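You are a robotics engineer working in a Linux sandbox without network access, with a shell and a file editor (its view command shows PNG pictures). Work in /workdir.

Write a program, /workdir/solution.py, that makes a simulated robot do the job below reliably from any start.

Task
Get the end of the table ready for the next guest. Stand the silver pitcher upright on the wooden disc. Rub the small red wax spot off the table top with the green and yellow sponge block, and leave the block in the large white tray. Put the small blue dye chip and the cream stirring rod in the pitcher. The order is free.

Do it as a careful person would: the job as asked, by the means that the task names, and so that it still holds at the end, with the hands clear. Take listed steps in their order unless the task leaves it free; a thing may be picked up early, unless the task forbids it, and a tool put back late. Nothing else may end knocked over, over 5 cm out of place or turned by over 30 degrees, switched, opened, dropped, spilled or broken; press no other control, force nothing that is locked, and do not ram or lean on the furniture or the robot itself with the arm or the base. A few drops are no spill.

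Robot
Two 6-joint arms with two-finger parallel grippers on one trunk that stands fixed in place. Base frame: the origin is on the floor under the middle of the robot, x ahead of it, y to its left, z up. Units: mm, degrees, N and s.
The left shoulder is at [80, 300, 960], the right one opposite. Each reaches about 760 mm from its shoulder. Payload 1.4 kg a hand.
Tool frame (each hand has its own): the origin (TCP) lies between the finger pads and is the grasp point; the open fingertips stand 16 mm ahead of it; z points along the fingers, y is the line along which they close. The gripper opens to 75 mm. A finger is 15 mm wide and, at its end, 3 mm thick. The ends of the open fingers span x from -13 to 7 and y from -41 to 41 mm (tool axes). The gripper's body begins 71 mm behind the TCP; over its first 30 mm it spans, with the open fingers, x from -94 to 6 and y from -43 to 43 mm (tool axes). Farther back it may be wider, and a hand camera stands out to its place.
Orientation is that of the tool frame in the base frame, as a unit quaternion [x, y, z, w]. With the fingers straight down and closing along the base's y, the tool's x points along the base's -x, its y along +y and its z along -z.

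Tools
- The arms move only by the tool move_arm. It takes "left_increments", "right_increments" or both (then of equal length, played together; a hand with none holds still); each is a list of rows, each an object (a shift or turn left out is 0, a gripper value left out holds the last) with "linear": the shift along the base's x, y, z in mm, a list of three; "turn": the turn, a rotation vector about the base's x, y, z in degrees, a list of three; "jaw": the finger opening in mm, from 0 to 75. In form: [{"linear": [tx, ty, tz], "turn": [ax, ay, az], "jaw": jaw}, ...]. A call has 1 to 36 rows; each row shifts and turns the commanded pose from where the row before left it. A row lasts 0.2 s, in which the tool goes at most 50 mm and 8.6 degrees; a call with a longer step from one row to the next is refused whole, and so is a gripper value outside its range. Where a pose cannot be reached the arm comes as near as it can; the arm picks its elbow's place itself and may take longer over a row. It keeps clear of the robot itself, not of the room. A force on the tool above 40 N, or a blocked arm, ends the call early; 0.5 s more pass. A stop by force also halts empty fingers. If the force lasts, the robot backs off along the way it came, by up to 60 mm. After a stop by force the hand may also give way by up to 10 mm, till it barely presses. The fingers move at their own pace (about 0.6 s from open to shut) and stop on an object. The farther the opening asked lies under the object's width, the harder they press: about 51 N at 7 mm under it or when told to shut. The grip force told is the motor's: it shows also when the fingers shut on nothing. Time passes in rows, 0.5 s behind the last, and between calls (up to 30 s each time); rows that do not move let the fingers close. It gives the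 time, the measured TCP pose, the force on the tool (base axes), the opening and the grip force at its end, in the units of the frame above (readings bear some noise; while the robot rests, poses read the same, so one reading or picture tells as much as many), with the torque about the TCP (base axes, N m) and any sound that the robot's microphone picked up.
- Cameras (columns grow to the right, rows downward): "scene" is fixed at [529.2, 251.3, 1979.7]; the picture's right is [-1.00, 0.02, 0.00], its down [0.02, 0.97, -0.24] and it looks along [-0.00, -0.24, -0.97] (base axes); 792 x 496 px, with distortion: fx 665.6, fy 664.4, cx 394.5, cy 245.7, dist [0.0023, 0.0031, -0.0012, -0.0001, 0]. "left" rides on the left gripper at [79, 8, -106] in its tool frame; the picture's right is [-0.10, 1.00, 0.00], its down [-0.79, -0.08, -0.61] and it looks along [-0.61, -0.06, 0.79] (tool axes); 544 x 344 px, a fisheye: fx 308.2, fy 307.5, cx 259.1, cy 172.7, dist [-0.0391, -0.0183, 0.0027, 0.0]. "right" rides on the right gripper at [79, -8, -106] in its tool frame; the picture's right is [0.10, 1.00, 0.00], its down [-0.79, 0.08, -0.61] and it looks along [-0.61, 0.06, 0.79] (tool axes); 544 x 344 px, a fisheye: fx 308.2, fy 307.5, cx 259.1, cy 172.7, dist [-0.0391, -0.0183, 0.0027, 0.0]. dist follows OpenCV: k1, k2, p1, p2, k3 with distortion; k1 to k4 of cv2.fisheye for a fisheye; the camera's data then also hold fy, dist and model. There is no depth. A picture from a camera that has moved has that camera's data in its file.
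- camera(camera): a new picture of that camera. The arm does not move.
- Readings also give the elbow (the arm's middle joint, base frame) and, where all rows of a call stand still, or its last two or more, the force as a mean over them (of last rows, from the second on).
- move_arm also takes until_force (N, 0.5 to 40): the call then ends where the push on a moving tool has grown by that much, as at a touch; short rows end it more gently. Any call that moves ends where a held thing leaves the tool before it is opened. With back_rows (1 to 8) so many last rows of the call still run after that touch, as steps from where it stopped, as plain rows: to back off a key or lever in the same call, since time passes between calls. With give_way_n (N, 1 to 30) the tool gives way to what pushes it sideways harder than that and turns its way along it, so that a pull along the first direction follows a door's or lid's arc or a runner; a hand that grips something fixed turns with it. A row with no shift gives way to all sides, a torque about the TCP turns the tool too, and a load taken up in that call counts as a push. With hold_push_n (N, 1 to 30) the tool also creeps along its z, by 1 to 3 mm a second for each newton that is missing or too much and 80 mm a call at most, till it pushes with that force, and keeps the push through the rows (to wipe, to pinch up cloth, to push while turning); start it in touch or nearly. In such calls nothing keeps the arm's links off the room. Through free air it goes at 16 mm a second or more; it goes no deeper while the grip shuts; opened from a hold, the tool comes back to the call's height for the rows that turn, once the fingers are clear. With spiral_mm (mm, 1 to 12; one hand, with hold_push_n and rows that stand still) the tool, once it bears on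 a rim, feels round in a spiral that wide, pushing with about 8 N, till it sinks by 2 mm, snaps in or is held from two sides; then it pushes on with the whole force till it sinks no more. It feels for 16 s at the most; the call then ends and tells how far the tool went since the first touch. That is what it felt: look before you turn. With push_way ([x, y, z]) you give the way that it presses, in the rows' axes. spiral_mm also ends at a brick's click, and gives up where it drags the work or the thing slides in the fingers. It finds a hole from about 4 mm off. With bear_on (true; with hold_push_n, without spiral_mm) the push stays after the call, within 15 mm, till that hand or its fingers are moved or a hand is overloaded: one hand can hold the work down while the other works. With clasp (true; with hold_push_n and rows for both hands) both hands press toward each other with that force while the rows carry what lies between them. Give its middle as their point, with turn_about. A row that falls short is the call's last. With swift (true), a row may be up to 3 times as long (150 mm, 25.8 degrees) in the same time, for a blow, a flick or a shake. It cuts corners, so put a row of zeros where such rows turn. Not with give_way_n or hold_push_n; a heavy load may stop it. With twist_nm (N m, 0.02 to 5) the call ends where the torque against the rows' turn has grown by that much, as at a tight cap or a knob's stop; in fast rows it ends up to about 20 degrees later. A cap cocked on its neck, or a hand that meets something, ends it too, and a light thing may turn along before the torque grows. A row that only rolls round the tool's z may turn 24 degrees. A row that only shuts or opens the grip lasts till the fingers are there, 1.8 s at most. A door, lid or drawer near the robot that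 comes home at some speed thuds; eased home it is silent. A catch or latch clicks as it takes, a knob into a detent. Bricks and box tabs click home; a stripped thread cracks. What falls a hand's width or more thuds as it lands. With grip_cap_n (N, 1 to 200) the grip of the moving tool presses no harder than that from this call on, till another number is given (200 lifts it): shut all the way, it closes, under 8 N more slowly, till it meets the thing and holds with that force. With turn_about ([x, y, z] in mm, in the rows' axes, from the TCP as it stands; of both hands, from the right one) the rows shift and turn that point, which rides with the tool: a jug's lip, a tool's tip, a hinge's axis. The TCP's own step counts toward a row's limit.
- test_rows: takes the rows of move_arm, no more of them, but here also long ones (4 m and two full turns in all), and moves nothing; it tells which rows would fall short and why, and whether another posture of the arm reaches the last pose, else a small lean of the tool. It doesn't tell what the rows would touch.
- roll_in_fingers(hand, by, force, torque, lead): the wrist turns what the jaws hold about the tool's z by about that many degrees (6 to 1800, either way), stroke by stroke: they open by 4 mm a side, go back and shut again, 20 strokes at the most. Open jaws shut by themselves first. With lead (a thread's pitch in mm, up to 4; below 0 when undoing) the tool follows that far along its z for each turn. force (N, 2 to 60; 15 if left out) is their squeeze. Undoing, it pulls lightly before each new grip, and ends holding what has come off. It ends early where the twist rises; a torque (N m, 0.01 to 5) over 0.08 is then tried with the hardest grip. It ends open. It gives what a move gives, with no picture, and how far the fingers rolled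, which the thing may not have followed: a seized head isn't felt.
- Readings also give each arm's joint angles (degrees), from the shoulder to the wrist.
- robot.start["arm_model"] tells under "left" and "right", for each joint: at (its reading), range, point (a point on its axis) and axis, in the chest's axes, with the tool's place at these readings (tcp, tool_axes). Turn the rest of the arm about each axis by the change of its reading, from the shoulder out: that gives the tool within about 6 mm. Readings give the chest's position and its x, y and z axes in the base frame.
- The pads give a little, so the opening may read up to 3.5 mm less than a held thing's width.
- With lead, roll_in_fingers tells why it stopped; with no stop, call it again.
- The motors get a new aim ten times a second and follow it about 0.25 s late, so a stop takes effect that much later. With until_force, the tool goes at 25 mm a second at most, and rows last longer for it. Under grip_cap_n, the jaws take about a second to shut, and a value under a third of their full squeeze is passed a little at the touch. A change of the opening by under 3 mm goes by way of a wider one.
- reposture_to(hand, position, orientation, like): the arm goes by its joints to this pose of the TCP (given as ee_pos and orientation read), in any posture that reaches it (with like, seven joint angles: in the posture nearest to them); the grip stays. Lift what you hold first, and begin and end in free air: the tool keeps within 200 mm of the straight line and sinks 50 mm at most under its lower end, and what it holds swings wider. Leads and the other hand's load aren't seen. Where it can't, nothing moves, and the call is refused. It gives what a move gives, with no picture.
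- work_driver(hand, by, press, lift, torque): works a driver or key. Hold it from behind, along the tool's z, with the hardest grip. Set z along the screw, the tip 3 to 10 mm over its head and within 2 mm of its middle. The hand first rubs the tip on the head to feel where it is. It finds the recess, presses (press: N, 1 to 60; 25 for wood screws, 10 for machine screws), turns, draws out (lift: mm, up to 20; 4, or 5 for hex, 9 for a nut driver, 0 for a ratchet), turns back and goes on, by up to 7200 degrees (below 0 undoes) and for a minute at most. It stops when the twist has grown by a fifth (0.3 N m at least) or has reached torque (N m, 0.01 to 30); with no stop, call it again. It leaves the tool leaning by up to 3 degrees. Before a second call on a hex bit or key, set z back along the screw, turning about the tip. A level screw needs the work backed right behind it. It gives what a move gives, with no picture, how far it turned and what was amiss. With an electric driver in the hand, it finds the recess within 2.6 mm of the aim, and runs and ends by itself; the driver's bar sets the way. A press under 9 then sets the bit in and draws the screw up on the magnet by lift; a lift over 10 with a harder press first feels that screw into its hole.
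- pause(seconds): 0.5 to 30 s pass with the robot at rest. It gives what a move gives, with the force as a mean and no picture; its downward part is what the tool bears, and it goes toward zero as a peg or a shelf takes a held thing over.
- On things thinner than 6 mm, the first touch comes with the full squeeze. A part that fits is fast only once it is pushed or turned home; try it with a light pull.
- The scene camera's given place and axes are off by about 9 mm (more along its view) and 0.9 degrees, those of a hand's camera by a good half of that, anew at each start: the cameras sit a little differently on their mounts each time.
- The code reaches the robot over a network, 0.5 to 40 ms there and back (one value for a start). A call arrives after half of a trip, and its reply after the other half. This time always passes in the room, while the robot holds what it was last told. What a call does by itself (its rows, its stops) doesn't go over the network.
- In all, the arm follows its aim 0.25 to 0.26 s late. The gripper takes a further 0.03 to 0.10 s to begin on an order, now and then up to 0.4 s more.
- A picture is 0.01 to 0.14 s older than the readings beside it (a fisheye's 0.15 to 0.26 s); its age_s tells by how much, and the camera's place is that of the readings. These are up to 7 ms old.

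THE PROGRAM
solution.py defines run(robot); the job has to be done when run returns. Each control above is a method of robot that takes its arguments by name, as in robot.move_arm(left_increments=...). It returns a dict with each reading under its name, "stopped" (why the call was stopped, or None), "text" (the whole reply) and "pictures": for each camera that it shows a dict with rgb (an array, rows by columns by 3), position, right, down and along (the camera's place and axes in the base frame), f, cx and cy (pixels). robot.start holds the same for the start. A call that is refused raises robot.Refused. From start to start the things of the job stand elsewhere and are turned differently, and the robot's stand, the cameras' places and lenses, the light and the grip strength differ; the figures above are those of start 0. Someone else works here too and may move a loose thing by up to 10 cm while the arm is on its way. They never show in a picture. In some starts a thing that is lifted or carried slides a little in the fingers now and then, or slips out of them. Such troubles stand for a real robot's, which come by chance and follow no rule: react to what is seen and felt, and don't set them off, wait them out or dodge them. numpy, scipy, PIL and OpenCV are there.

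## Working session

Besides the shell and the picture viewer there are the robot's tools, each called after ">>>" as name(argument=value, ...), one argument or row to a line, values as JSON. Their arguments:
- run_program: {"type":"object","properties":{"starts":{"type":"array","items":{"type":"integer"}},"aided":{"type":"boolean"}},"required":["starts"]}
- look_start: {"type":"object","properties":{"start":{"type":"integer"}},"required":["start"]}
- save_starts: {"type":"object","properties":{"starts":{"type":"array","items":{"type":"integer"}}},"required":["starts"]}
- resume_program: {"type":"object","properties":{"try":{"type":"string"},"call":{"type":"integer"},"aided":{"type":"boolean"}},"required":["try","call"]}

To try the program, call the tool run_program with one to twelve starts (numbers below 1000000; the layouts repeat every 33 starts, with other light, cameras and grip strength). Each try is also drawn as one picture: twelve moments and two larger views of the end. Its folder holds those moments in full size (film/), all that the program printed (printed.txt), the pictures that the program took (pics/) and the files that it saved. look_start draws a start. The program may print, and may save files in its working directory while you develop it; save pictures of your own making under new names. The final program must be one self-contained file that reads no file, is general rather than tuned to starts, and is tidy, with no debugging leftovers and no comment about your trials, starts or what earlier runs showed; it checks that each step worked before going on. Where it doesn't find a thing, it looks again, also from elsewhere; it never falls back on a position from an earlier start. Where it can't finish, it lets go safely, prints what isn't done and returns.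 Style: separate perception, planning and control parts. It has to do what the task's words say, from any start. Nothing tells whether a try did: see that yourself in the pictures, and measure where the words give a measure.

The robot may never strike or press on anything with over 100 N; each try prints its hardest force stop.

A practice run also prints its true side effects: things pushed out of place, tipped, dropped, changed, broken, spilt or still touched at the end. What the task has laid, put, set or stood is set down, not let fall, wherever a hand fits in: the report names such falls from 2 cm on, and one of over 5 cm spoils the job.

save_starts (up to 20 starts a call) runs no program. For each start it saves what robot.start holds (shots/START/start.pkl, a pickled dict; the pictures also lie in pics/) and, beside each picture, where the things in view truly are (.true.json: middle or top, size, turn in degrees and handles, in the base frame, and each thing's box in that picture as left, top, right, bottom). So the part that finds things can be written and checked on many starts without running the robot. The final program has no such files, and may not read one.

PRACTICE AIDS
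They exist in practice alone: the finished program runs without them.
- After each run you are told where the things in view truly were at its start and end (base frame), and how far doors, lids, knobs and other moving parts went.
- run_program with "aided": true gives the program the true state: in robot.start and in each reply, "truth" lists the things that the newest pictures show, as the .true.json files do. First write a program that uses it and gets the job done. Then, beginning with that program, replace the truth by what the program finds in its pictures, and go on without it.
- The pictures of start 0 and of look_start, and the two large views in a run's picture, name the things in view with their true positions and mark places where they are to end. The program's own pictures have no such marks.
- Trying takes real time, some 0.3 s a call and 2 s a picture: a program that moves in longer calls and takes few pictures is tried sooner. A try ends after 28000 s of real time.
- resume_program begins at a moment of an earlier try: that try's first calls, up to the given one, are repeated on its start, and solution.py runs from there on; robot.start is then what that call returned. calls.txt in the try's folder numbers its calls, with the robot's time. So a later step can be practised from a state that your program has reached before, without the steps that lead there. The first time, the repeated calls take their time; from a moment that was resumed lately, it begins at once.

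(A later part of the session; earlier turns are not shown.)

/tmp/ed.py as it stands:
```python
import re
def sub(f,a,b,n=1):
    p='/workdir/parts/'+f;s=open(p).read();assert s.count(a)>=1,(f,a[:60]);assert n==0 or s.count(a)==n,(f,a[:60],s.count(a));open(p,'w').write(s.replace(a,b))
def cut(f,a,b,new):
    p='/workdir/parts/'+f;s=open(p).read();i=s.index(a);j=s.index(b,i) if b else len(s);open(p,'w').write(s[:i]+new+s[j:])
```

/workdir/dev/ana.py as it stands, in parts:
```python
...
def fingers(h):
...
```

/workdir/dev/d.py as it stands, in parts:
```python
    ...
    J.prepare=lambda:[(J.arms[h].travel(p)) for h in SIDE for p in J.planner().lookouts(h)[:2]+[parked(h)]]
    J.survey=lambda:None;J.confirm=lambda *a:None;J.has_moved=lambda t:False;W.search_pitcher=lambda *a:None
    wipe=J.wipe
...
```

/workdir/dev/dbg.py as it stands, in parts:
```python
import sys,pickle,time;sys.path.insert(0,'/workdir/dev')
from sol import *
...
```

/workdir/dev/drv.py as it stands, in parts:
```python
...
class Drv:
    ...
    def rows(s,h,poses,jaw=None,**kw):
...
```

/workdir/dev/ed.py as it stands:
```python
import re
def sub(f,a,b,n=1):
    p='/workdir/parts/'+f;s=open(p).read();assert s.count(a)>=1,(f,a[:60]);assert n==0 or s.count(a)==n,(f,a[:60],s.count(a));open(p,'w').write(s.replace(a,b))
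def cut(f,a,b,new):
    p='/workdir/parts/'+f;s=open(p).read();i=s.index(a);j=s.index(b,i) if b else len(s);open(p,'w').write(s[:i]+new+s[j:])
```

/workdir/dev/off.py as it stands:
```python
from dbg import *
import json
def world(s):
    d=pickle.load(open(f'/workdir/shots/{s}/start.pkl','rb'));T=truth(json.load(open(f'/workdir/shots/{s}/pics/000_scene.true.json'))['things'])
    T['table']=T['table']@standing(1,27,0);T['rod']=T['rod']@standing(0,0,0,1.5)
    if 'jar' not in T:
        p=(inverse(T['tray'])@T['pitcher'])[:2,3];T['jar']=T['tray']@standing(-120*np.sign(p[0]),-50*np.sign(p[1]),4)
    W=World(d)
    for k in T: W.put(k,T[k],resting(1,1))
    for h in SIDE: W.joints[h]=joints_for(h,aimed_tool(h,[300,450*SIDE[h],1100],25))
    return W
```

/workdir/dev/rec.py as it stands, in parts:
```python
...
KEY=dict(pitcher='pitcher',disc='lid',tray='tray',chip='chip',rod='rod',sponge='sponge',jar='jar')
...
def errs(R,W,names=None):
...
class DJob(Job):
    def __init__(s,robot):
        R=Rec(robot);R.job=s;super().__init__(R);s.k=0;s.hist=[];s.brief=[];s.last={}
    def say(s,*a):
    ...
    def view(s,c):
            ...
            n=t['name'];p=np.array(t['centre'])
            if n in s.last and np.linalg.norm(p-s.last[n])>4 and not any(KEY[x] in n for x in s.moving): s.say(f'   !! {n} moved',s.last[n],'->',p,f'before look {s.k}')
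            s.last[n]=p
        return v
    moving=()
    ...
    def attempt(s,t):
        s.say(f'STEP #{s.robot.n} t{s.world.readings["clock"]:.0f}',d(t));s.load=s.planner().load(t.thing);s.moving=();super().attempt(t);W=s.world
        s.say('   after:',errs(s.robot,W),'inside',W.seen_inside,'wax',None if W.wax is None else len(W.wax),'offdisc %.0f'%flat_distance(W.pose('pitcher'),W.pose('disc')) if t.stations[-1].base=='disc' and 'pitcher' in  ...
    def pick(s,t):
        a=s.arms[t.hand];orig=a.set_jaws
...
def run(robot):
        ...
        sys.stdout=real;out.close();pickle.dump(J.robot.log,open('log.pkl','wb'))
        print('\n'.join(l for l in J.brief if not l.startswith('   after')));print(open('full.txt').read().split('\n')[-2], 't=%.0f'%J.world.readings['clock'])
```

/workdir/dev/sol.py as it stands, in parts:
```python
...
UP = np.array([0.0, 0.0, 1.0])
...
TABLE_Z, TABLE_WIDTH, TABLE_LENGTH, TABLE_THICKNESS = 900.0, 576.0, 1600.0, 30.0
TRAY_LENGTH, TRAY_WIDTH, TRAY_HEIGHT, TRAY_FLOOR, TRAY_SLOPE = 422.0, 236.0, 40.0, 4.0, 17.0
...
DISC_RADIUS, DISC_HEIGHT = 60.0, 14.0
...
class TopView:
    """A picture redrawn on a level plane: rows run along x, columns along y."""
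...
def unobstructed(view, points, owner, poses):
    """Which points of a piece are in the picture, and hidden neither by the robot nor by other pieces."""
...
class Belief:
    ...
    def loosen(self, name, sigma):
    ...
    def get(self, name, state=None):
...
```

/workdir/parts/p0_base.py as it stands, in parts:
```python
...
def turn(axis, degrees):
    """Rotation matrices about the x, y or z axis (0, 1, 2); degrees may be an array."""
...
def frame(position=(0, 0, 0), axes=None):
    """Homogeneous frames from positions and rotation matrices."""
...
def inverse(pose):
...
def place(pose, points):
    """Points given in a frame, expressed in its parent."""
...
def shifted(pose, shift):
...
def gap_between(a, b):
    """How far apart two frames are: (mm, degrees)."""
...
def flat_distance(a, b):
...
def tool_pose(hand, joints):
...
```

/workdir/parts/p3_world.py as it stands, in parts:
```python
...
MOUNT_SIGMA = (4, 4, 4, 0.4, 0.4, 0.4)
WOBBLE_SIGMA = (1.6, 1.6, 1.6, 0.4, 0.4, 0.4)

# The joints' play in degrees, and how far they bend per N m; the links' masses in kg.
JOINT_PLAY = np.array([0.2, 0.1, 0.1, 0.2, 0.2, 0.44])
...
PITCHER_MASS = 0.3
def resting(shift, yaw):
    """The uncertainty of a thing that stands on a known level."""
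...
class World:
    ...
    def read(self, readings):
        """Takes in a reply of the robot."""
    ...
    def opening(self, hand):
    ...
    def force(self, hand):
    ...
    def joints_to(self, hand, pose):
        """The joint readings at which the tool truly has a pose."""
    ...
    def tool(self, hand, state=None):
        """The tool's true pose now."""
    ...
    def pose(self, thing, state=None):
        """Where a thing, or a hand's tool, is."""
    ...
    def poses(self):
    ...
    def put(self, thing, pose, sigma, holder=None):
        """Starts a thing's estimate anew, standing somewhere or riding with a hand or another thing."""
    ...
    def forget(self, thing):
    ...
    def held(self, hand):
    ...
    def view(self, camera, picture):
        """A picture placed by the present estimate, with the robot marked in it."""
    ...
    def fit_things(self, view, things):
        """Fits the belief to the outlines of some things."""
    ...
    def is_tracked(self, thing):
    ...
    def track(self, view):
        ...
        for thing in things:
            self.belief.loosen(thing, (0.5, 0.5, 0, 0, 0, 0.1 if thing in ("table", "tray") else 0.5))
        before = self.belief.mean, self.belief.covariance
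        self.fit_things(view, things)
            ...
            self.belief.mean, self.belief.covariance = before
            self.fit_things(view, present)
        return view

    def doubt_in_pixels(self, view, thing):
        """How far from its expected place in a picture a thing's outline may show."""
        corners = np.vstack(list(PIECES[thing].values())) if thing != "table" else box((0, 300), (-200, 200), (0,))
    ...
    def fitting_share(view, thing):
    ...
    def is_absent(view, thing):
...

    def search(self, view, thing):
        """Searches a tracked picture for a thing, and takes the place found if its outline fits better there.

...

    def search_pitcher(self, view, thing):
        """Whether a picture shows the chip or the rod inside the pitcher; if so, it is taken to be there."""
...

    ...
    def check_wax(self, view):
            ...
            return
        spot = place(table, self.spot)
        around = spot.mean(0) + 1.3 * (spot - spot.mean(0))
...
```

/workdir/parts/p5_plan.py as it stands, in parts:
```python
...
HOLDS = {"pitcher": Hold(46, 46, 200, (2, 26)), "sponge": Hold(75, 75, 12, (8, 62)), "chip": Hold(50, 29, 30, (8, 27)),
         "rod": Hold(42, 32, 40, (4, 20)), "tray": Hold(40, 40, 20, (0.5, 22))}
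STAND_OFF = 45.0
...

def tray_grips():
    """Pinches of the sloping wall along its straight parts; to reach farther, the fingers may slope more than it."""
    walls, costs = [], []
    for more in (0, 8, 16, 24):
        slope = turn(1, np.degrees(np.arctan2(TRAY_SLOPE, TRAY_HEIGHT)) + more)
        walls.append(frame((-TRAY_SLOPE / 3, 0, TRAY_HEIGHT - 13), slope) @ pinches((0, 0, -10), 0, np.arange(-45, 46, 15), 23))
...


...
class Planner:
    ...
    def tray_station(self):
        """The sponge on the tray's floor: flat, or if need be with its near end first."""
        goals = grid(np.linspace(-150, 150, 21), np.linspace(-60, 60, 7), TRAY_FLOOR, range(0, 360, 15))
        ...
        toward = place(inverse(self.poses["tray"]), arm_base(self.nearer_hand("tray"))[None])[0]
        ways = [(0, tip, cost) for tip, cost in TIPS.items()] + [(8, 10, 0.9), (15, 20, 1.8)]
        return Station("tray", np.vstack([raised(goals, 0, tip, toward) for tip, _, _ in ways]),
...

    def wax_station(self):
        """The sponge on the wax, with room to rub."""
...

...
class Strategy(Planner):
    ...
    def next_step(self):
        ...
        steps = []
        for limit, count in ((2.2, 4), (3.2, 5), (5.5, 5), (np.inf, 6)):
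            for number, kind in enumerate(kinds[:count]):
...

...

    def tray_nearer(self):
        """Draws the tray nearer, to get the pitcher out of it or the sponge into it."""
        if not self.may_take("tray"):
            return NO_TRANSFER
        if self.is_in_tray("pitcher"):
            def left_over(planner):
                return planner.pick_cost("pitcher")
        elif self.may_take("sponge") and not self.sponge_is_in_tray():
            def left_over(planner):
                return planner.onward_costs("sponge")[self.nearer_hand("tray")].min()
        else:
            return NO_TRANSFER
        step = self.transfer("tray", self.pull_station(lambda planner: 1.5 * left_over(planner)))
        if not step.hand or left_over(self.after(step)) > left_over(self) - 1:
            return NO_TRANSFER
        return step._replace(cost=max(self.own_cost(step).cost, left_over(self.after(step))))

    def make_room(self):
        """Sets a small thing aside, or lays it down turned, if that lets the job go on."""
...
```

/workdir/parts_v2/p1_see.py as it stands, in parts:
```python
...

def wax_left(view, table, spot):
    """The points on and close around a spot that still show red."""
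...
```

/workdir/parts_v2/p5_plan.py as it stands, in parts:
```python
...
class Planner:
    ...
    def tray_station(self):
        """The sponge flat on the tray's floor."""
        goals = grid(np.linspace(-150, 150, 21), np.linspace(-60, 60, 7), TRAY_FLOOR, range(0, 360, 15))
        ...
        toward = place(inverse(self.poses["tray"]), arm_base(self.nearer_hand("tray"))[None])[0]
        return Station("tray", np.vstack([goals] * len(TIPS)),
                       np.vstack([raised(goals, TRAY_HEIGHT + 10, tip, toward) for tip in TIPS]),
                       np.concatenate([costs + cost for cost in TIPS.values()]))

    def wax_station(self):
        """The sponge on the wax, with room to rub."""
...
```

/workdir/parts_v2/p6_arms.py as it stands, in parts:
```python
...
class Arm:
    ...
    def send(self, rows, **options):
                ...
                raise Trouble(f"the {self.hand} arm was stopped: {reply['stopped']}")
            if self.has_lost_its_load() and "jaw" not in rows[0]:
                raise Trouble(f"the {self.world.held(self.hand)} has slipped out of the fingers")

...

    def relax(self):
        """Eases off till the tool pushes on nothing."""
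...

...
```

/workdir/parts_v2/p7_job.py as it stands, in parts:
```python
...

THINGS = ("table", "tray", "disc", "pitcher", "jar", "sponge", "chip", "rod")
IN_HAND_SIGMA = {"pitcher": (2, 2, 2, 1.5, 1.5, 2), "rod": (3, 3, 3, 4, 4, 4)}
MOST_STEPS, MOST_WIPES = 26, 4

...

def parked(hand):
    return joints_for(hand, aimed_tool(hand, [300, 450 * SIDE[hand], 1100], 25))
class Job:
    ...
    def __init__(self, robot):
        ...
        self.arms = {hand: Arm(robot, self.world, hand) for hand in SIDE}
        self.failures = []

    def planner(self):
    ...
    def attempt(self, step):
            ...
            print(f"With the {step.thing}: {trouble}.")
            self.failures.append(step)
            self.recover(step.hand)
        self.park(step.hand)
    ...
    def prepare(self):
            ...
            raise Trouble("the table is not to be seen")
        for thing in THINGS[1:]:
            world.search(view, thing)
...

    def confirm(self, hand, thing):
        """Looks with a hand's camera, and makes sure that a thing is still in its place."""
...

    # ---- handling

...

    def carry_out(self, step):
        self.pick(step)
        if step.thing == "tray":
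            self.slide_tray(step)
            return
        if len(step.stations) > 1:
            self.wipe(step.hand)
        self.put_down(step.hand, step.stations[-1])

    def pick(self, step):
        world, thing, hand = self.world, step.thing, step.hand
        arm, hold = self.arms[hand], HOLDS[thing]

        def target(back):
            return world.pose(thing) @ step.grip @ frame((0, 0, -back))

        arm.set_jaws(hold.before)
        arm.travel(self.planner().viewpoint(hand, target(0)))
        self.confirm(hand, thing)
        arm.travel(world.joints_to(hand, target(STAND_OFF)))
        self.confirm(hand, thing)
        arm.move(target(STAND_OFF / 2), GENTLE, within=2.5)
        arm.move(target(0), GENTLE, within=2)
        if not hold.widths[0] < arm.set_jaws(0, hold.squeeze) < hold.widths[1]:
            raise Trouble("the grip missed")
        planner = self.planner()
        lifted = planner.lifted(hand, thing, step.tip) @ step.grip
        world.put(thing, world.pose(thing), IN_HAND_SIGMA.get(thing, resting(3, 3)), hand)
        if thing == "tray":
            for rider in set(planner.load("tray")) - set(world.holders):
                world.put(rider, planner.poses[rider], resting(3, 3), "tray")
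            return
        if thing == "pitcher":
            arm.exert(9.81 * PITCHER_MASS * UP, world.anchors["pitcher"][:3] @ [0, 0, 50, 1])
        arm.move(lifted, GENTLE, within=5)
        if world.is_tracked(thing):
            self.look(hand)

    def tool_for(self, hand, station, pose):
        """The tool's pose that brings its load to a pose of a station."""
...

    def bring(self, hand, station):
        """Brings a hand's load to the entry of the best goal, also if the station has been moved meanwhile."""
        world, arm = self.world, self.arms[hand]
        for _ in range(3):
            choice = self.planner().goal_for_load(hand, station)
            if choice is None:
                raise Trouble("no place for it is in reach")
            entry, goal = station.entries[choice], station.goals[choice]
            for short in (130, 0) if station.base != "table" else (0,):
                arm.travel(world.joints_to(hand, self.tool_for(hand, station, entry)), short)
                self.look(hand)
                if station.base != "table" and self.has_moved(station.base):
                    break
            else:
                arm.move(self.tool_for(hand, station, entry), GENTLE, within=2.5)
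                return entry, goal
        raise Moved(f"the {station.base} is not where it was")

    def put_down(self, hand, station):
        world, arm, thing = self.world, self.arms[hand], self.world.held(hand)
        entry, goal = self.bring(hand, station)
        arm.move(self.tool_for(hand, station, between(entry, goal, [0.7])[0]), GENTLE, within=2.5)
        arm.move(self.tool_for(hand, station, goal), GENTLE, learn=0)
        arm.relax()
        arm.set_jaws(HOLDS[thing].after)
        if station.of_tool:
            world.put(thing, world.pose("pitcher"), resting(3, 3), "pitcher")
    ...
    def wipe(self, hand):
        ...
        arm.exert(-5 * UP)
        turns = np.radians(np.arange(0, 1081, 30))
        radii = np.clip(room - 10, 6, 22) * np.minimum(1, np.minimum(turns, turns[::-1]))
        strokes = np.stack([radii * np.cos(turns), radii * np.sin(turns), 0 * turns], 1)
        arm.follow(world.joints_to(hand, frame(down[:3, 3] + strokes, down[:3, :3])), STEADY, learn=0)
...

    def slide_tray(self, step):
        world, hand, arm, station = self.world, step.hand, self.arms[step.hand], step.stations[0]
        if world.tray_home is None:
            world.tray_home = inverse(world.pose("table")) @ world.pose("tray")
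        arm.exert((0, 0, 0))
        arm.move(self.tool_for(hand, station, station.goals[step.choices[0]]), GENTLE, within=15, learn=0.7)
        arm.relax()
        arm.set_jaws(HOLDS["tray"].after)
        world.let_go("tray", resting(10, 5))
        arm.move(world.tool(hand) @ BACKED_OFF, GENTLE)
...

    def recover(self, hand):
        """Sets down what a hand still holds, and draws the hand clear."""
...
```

```bash
cd /workdir; cat > /tmp/e2.py <<'E'
import sys;sys.path.insert(0,'/workdir/dev')
from ed import *
cut('p5_plan.py','        ways = [(0, tip, cost) for tip','    def wax_station','''        return Station("tray", np.vstack([goals] * len(TIPS)),
                       np.vstack([raised(goals, TRAY_HEIGHT + 10, tip, toward) for tip in TIPS]),
                       np.concatenate([costs + cost for cost in TIPS.values()]))

''')
sub('p5_plan.py','"""The sponge on the tray\'s floor: flat, or if need be with its near end first."""','"""The sponge flat on the tray\'s floor."""')
sub('p5_plan.py','((2.2, 4), (3.2, 5), (5.5, 5), (np.inf, 6))','((2.2, 5), (3.2, 5), (5.5, 5), (np.inf, 6))')
cut('p5_plan.py','    def tray_nearer','    def make_room','''    def tray_nearer(self):
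        """Draws the tray nearer, to get the pitcher out of it or the sponge into it."""
        def left_over(planner):
            if for_pitcher:
                return planner.pick_cost("pitcher")
            return planner.onward_costs("sponge")[self.nearer_hand("tray")].min()

        for_pitcher = self.is_in_tray("pitcher")
        if not self.may_take("tray") or not for_pitcher and (self.sponge_is_in_tray() or not self.may_take("sponge")):
            return NO_TRANSFER
        step = self.transfer("tray", self.pull_station(lambda planner: 1.5 * left_over(planner)))
        if not step.hand or left_over(self.after(step)) > left_over(self) - 1:
            return NO_TRANSFER
        return step._replace(cost=max(self.own_cost(step).cost, left_over(self.after(step)), 0 if for_pitcher else 2.5))

''')
sub('p5_plan.py','''def tray_grips():
    """Pinches of the sloping wall along its straight parts; to reach farther, the fingers may slope more than it."""''','''WALL_SLOPE = np.degrees(np.arctan2(TRAY_SLOPE, TRAY_HEIGHT))


def straddling_opening(grip):
    """The opening that leaves the tray's wall just loose between the fingers, so that they cannot tilt it."""
    return 10 + 25 * np.tan(np.arcsin(abs(grip[2, 1])) - np.radians(WALL_SLOPE))


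def tray_grips():
    """The fingers astride the sloping wall along its straight parts; to reach farther, they may slope more than it."""''')
sub('p5_plan.py','turn(1, np.degrees(np.arctan2(TRAY_SLOPE, TRAY_HEIGHT)) + more)','turn(1, WALL_SLOPE + more)')
sub('p5_plan.py','"tray": Hold(40, 40, 20, (0.5, 22))','"tray": Hold(40, 40, 20, (0, 40))')
# ---- arms
cut('p6_arms.py','    def relax(self)',None,'''    def rows_to_rest(self):
        """Rows that take away what was aimed beyond the joints' friction, so that they do not creep on."""
        self.lead = np.zeros(6)
        return self.rows_to(tool_pose(self.hand, self.aimed_joints(self.wanted)), GENTLE)

    def relax(self):
        """Eases off till the tool pushes on nothing."""
        self.force, self.load_trim = np.zeros(3), None
        self.send(self.rows_to_rest() + [{}, {}])
        self.wanted = self.world.joints[self.hand]

    def set_jaws(self, opening, squeeze=200):
        """Opens or shuts the fingers, and tells the opening that they came to."""
        self.send(self.rows_to_rest() + [{"jaw": float(opening)}, {}, {}], grip_cap_n=squeeze)
        return self.world.opening(self.hand)
''')
sub('p6_arms.py','and "jaw" not in rows[0]:','and not any("jaw" in row for row in rows):')
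# ---- world
cut('p3_world.py','    def search(self, view, thing):','    def search_pitcher','''    def fits_better(self, view, thing, change, least):
        """Changes a thing's estimate and fits it to a picture; undoes both unless so much of its outline then fits."""
        saved = copy.deepcopy((self.belief, self.anchors, self.holders, view.pose, view.support))
        change()
        self.fit_things(view, [thing])
        if self.fitting_share(view, thing) > least:
            return True
        self.belief, self.anchors, self.holders, view.pose, view.support = saved
        return False

    def refit(self, view, thing):
        """Follows a thing that has shifted a little, on the table or in the fingers."""
        share, sigma = self.fitting_share(view, thing), SLIDE_SIGMA if thing in self.holders else (12, 12, 0, 0, 0, 12)
        return thing in view.support and share < 0.7 and \\
            self.fits_better(view, thing, lambda: self.belief.loosen(thing, sigma), max(share + 0.2, 0.5))

    def search(self, view, thing):
        """Searches a tracked picture for a thing, and takes the place found if its outline fits better there.

        Tells whether the picture shows the thing at all."""
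        if thing in ("chip", "rod") and self.search_pitcher(view, thing) or thing == "disc" and self.covers_disc(view):
            return True
        found, share = self.find(view, thing), self.fitting_share(view, thing)
        if found is None:
            return self.is_present(view, thing)
        if thing not in self.anchors or thing == "jar":
            self.start_anew(view, thing, found)
            return True
        if share > 0.8 and thing not in self.holders:
            return True
        least = max(share + 0.1, 0.4 if self.is_absent(view, thing) and thing not in self.holders else 0.6)
        return self.fits_better(view, thing, lambda: self.start_anew(view, thing, found), least) or \\
            flat_distance(found, self.pose(thing)) < 15 or self.is_present(view, thing)

    def covers_disc(self, view):
        """Whether the pitcher stands on the disc and hides it."""
        return {"pitcher", "disc"} <= set(self.anchors) and "pitcher" not in self.holders and \\
            flat_distance(self.pose("pitcher"), self.pose("disc")) < DISC_RADIUS and not self.is_absent(view, "pitcher")

''')
sub('p3_world.py','''WOBBLE_SIGMA = (1.6, 1.6, 1.6, 0.4, 0.4, 0.4)
''','''WOBBLE_SIGMA = (1.6, 1.6, 1.6, 0.4, 0.4, 0.4)
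SLIDE_SIGMA = (8, 8, 8, 6, 6, 6)
''')
sub('p3_world.py','''            self.belief.loosen(thing, (0.5, 0.5, 0, 0, 0, 0.1 if thing in ("table", "tray") else 0.5))
''','''            creep = (0.5, 0.5, 0, 0, 0, 0.1 if thing in ("table", "tray") else 0.5)
            self.belief.loosen(thing, np.divide(SLIDE_SIGMA, 7) if thing in self.holders else creep)
''')
sub('p3_world.py','''            self.fit_things(view, present)
        return view
''','''            self.fit_things(view, present)
        if self.held(view.camera) in things:
            self.refit(view, self.held(view.camera))
        return view
''')
cut('p3_world.py','        spot = place(table, self.spot)',None,'''        spot, poses = place(table, self.spot), self.poses()
        if unobstructed(view, np.vstack([spot, 1.3 * spot - 0.3 * spot.mean(0)]), ("table", "table"), poses).mean() > 0.98:
            left = [patch for patch in red_patches(view, table, spot.mean(0))
                    if unobstructed(view, patch, ("table", "table"), poses).mean() > 0.5]
            self.wax = place(inverse(table), max(left, key=len, default=np.zeros((0, 3))))
''')
cut('p1_see.py','def wax_left(',None,'''def red_patches(view, table, middle):
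    """The points of each patch, however small, that shows red as far around a place as rubbing can spread wax."""
    top, excess = redness(view, table)
    near = np.linalg.norm(top.points - middle, axis=-1) < 95
    return [patch for patch in top.blobs((excess > 0.03) & near) if len(patch) * top.step ** 2 > 10]
''')
# ---- job
sub('p7_job.py','MOST_STEPS, MOST_WIPES = 26, 4','MOST_STEPS = 26')
sub('p7_job.py','''THINGS = ("table", "tray", "disc", "pitcher", "jar", "sponge", "chip", "rod")''','''THINGS = ("tray", "pitcher", "disc", "jar", "sponge", "chip", "rod")''')
sub('p7_job.py','THINGS[1:]','THINGS',2)
sub('p7_job.py','''            if not world.search(view, thing) and world.is_absent(view, thing) and thing in ("pitcher", "sponge", "chip", "rod") \\
                    and thing not in world.holders:
                world.forget(thing)
''','''            gone = not world.search(view, thing) and world.is_absent(view, thing)
            if gone and thing not in ("tray", "disc", *world.holders):
                world.forget(thing)
''')
cut('p7_job.py','    def confirm(','    # ---- handling','''    def notice_moves(self, hand, target):
        """Looks with a hand's camera and the scene's, and follows what has been moved.

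        Tells which things have moved, and whether the target seems gone without showing elsewhere."""
        def seems_gone(name):
            return any(world.is_absent(view, name) for view in views) and \\
                not any(world.is_present(view, name) for view in views)

        world, before = self.world, self.world.poses()
        views = [self.look(hand), self.look("scene")]
        standing_free = [thing for thing in THINGS if thing in before and thing not in world.holders]
        if target in standing_free:
            world.refit(views[0], target)
        lost = [thing for thing in standing_free
                if seems_gone(thing) and not any(world.search(view, thing) for view in views[::-1])]
        return [thing for thing in standing_free if has_moved(thing, before[thing], world.pose(thing))], target in lost

    def confirm(self, hand, thing):
        """Makes sure that a thing is still in its place, and that nothing has been put in the way to it."""
        moved, lost = self.notice_moves(hand, thing)
        if moved:
            raise Moved(f"the {moved[0]} has been moved")
        if lost and thing not in self.doubted:
            self.doubted.add(thing)
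            raise Moved(f"the {thing} does not show in its place")

''')
sub('p7_job.py','''def parked(hand):''','''def has_moved(thing, before, after):
    shift, angle = gap_between(before, after)
    return shift > 15 or thing in ("pitcher", "rod") and angle > 15


def parked(hand):''')
sub('p7_job.py','''        self.failures = []
''','''        self.failures, self.doubted = [], set()
''')
sub('p7_job.py','''            self.failures.append(step)
''','''            if not isinstance(trouble, Moved):
                self.failures.append(step)
''')
cut('p7_job.py','    def carry_out(','    def tool_for','''    def carry_out(self, step):
        self.approach(step)
        if step.thing == "tray":
            self.slide_tray(step)
            return
        self.pick_up(step)
        if len(step.stations) > 1:
            self.wipe(step.hand)
        self.put_down(step.hand, step.stations[-1])

    def approach(self, step):
        """Brings the open fingers around a thing, looking twice on the way."""
        def target(back):
            return world.pose(thing) @ step.grip @ frame((0, 0, -back))

        world, thing, hand, arm = self.world, step.thing, step.hand, self.arms[step.hand]
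        arm.set_jaws(HOLDS[thing].before)
        arm.travel(self.planner().viewpoint(hand, target(0)))
        self.confirm(hand, thing)
        arm.travel(world.joints_to(hand, target(STAND_OFF)))
        self.confirm(hand, thing)
        arm.move(target(STAND_OFF / 2), GENTLE, within=2.5)
        arm.move(target(0), GENTLE, within=2)
        self.doubted.discard(thing)

    def pick_up(self, step):
        world, thing, hand = self.world, step.thing, step.hand
        arm, hold = self.arms[hand], HOLDS[thing]
        if not hold.widths[0] < arm.set_jaws(0, hold.squeeze) < hold.widths[1]:
            raise Trouble("the grip missed")
        lifted = self.planner().lifted(hand, thing, step.tip) @ step.grip
        world.put(thing, world.pose(thing), IN_HAND_SIGMA.get(thing, resting(3, 3)), hand)
        if thing == "pitcher":
            arm.exert(9.81 * PITCHER_MASS * UP, world.anchors["pitcher"][:3] @ [0, 0, 50, 1])
        arm.move(lifted, GENTLE, within=5)
        if world.is_tracked(thing):
            self.look(hand)

''')
cut('p7_job.py','    def bring(','    def put_down','''    def bring(self, hand, station):
        """Brings a hand's load to the entry of the best goal, also if things have been moved meanwhile."""
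        world, arm = self.world, self.arms[hand]
        for _ in range(4):
            choice = self.planner().goal_for_load(hand, station)
            if choice is None:
                raise Trouble("no place for it is in reach")
            entry, goal = station.entries[choice], station.goals[choice]
            for short in (130, 0) if station.base != "table" else (0,):
                arm.travel(world.joints_to(hand, self.tool_for(hand, station, entry)), short)
                moved, lost = self.notice_moves(hand, station.base)
                if lost and station.base not in self.doubted:
                    self.doubted.add(station.base)
                    raise Moved(f"the {station.base} does not show in its place")
                if moved:
                    break
            else:
                arm.move(self.tool_for(hand, station, entry), GENTLE, within=2.5)
                return entry, goal
        raise Trouble("things do not stay in their places")

''')
cut('p7_job.py','        turns = np.radians(np.arange(0, 1081','        strokes =','''        turns = np.radians(np.arange(0, 1801, 30))
        radii = np.clip(room - 10, 6, 26) * np.minimum(1, np.minimum(0.4 + turns / 25, np.minimum(turns, turns[::-1])))
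''')
sub('p7_job.py','''        arm.relax()
        arm.move(shifted(down, 30 * UP))
''','''        world.rubbings += 1
        arm.relax()
        arm.move(shifted(down, 30 * UP))
''')
cut('p7_job.py','    def slide_tray','        arm.exert((0, 0, 0))','''    def slide_tray(self, step):
        """Slides the tray over the table, with its wall loose between the fingers."""
        world, hand, arm, station = self.world, step.hand, self.arms[step.hand], step.stations[0]
        if world.tray_home is None:
            world.tray_home = inverse(world.pose("table")) @ world.pose("tray")
        arm.set_jaws(straddling_opening(step.grip), HOLDS["tray"].squeeze)
        for thing in set(self.planner().load("tray")) - set(world.holders):
            world.put(thing, world.pose(thing), resting(3, 3), hand if thing == "tray" else "tray")
''')
E
python3 /tmp/e2.py; python3 dev/build.py; python3 - <<'E'
p='/workdir/dev/rec.py';s=open(p).read()
i=s.index('    def pick(s,t):');j=s.index('    def recover')
s=s[:i]+'''    def approach(s,t):
        super().approach(t);s.moving=s.load+(['wick'] if t.thing=='tray' else []);tgt=s.world.pose(t.thing)@t.grip;print('     grip err',(inverse(tgt)@s.world.tool(t.hand))[:3,3],'%.1f'%gap_between(tgt,s.world.tool(t.hand))[1],'force',s.world.force(t.hand))
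    def notice_moves(s,h,t):
        r=super().notice_moves(h,t)
        if r[0] or r[1]: s.say('   NOTICED',t,r,'look',s.k,errs(s.robot,s.world))
        return r
'''+s[j:]
s=s.replace("""            if n in s.last and np.linalg.norm(p-s.last[n])>4 and not any(KEY[x] in n for x in s.moving): s.say(f'   !! {n} moved',s.last[n],'->',p,f'before look {s.k}')
            s.last[n]=p
""","""            if n in s.last and np.linalg.norm(p-s.last[n])>4 and n not in s.free and not any(KEY.get(x,x) in n for x in s.moving): s.say(f'   !! {n} moved',s.last[n],'->',p,f'before look {s.k}')
            s.last[n]=p;s.free.discard(n)
        for n in s.last:
            if any(KEY.get(x,x) in n for x in list(s.moving)+[k for k,h in s.world.holders.items() if h=='pitcher']): s.free.add(n)
""").replace("s.last={}","s.last={};s.free=set()")
s=s.replace("s.load=s.planner().load(t.thing);s.moving=();","s.load=s.planner().load(t.thing);s.moving=[];")
s=s.replace("'t=%.0f'%J.world.readings['clock'])","'t=%.0f'%J.world.readings['clock'],'cpu %.0f'%time.process_time())")
open(p,'w').write(s)
p='/workdir/dev/d.py';s=open(p).read()
s=s.replace("J.confirm=lambda *a:None;J.has_moved=lambda t:False;","J.notice_moves=lambda *a:([],False);")
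open(p,'w').write(s)
E
cd dev; python3 d.py "[2]"; cd ..
cat > dev/t_wax.py <<'E'
from dbg import *
import glob
for d in sys.argv[1:]:
    o=[]
    for f in sorted(glob.glob(d+'/w*.pkl')):
        W,c,p,T=pickle.load(open(f,'rb'))
        if c!='scene' or W.spot is None or W.holders.get('sponge'): continue
        W.rubbings=0;v=W.view(c,p);W.wax=None;W.check_wax(v);o.append('-' if W.wax is None else str(len(W.wax)))
    print(d,' '.join(o))
E
python3 dev/t_wax.py runs/012*
```

```text
2 sponge>wax>tray 2.0 r/30 EXC 30s cpu 3
runs/012_start0 703 - 710 702 0 - - - - - - - - 0 0 0 0 0
runs/012_start1 715 - - - - - - - 1602 1598 1582 0
runs/012_start2 695 0 0 0 0 - - - - - - 0 0 0 - 0
runs/012_start4 668 0 - - - - - - - - 0 0 0
runs/012_start5 675 670 675 671 0 0 0 0 0 0 0
runs/012_start7 691 - - - - 1568 1758 1558 1762 1561 1558 1563 84 88 86 87 84 83 84 20Traceback (most recent call last):
  File "/workdir/dev/d.py", line 13, in <module>
    try: u=J.run()
           ~~~~~^^
  File "/workdir/dev/sol.py", line 2245, in run
    self.attempt(step)
    ~~~~~~~~~~~~^^^^^^
  File "/workdir/dev/d.py", line 11, in a
    def a(t): o.append(d(t));att(t)
                             ~~~^^^
  File "/workdir/dev/sol.py", line 2252, in attempt
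    self.carry_out(step)
    ~~~~~~~~~~~~~~^^^^^^
  File "/workdir/dev/sol.py", line 2355, in carry_out
    self.approach(step)
    ~~~~~~~~~~~~~^^^^^^
  File "/workdir/dev/sol.py", line 2377, in approach
    self.doubted.discard(thing)
    ^^^^^^^^^^^^
AttributeError: 'Job' object has no attribute 'doubted'
```

```bash
cd /workdir; cat dev/fake.py | head -30; cat > dev/waxv.py <<'E'
from dbg import *
import glob
ims=[]
for d in sys.argv[1:]:
    fs=sorted(glob.glob(d+'/w*.pkl'));S=[pickle.load(open(f,'rb')) for f in fs];S=[s for s in S if s[1]=='scene']
    W=S[-1][0];c=place(W.pose('table'),W.spot).mean(0);row=[]
    for s in (S[1],S[-1]):
        v=W.view('scene',s[2]);top=TopView(v,TABLE_Z,.8,(c[0]-100,c[0]+100),(c[1]-100,c[1]+100))
        row.append(cv2.remap(v.rgb[:,:,::-1].copy(),top.pixels,None,cv2.INTER_CUBIC)[:250,:250])
    t,ex=redness(v,W.pose('table'));i,j=np.unravel_index(np.argmin(np.linalg.norm(t.points-c,axis=-1)),ex.shape)
    e=np.pad(ex,67)[i:i+134,j:j+134];print(d,'max %.3f'%e.max(),'p99.5 %.3f'%np.percentile(e,99.5))
    row.append(cv2.applyColorMap(cv2.resize(np.clip(e/0.04*255,0,255).astype(np.uint8),(250,250)),cv2.COLORMAP_JET))
    ims.append(np.vstack(row))
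cv2.imwrite('/workdir/view/t.png',np.hstack(ims))
E
python3 dev/waxv.py runs/012_start{0,1,2,4,5,7}
```

```text
from off import *
import sol
class FakeRobot:
    class Refused(Exception): pass
    def __init__(s,W):
        s.W=W;s.t=0;s.cmd={h:tool_pose(h,W.joints[h]) for h in SIDE};s.jaw={h:75. for h in SIDE};s.width=10
    def reply(s):
        r={'stopped':None,'clock':s.t}
        for h in SIDE:
            c=s.cmd[h];q=joints_for(h,c);assert np.isfinite(q).all()
            a=s.job.arms[h]
            if a.load_trim is not None: q=a.wanted;c=tool_pose(h,q)
            else: q=q-a.lead-a.trim;c=tool_pose(h,q)
            r[h+'_ee_pos']=c[:3,3];r[h+'_orientation']=Rotation.from_matrix(c[:3,:3]).as_quat();r[h+'_joint angles']=np.insert(q,2,0);r[h+'_opening']=s.jaw[h];r[h+'_force']=[0,0,0];r[h+'_finger_force']=20
        return r
    def move_arm(s,grip_cap_n=None,**k):
        for key,rows in k.items():
            h=key.split('_')[0];assert 1<=len(rows)<=36
            for r in rows:
                l=np.array(r.get('linear',[0,0,0.]));t=np.array(r.get('turn',[0,0,0.]));assert np.linalg.norm(l)<50 and np.linalg.norm(t)<8.6
                s.cmd[h]=frame(s.cmd[h][:3,3]+l,from_rotvec(t)@s.cmd[h][:3,:3]);s.t+=.2
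                if 'jaw' in r: s.jaw[h]=r['jaw'] or s.width
            s.t+=.5
        return s.reply()
def fake_job(s):
    W=world(s);R=FakeRobot(W);J=Job.__new__(Job);R.job=J;J.robot=R;J.world=W;W.read({**W.readings,**{h+'_joint angles':np.insert(W.joints[h],2,0) for h in SIDE}})
    for h in SIDE: W.told[h]=R.cmd[h]
    J.arms={h:Arm(R,W,h) for h in SIDE};J.look=lambda c:None;W.wax=W.spot=np.array([[96.,-48,0]]);J.failures=[];return J
runs/012_start0 max 0.013 p99.5 0.010
runs/012_start1 max 0.029 p99.5 0.010
runs/012_start2 max 0.012 p99.5 0.009
runs/012_start4 max 0.011 p99.5 0.008
runs/012_start5 max 0.011 p99.5 0.007
runs/012_start7 max 0.039 p99.5 0.020
```

View /workdir/view/t.png

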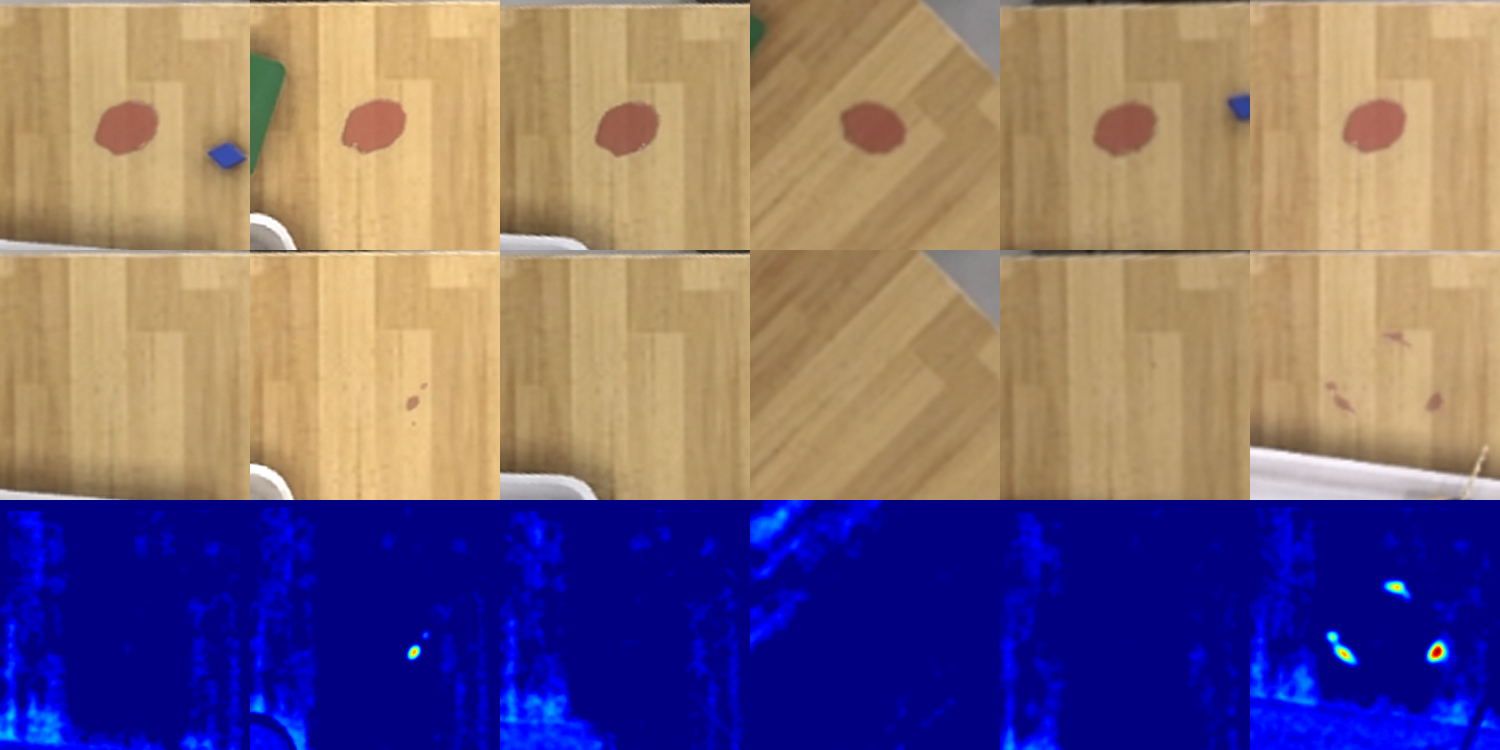

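```bash
cd /workdir; cat > /tmp/e3.py <<'E'
import sys;sys.path.insert(0,'/workdir/dev')
from ed import *
sub('p1_see.py','''    return [patch for patch in top.blobs((excess > 0.03) & near) if len(patch) * top.step ** 2 > 10]''','''    red = excess > np.clip(cv2.blur(excess, (31, 31)) + 0.02, 0.02, 0.05)
    return [patch for patch in top.blobs(red & near) if len(patch) * top.step ** 2 > 10]''')
E
python3 /tmp/e3.py; python3 dev/build.py; sed -i 's/J.failures=\[\];return J/J.failures=[];J.doubted=set();return J/' dev/fake.py; (cd dev; python3 d.py "[2]") & python3 dev/t_wax.py runs/012*; wait; (nohup sh -c 'for i in $(seq 1 60); do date; top -b -n 2 -d 5 | tail -n 60 | grep -A14 "PID USER" | tail -15 | cut -c1-100; sleep 120; done' > /tmp/top.txt 2>&1 &)
```

```text
runs/012_start0 614 - 624 617 0 - - - - - - - - 0 0 0 0 0
runs/012_start1 632 - - - - - - - 757 715 698 16
runs/012_start2 606 0 0 0 0 - - - - - - 0 0 0 - 0
runs/012_start4 553 0 - - - - - - - - 0 0 0
runs/012_start5 563 560 560 558 0 0 0 0 0 0 0
runs/012_start7 588 - - - - 231 211 207 212 213 209 204 120 118 118 118 122 119 117 43
2 sponge>wax>tray 2.0 r/30 | tray>table 0.1 r/23 | pitcher>table 0.0 r/48 | tray>table 0.1 r/23 | chip>pitcher 0.0 l/0 | pitcher>disc 0.0 r/62H | rod>pitcher 0.5 l/12 [] 290s cpu 55
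```

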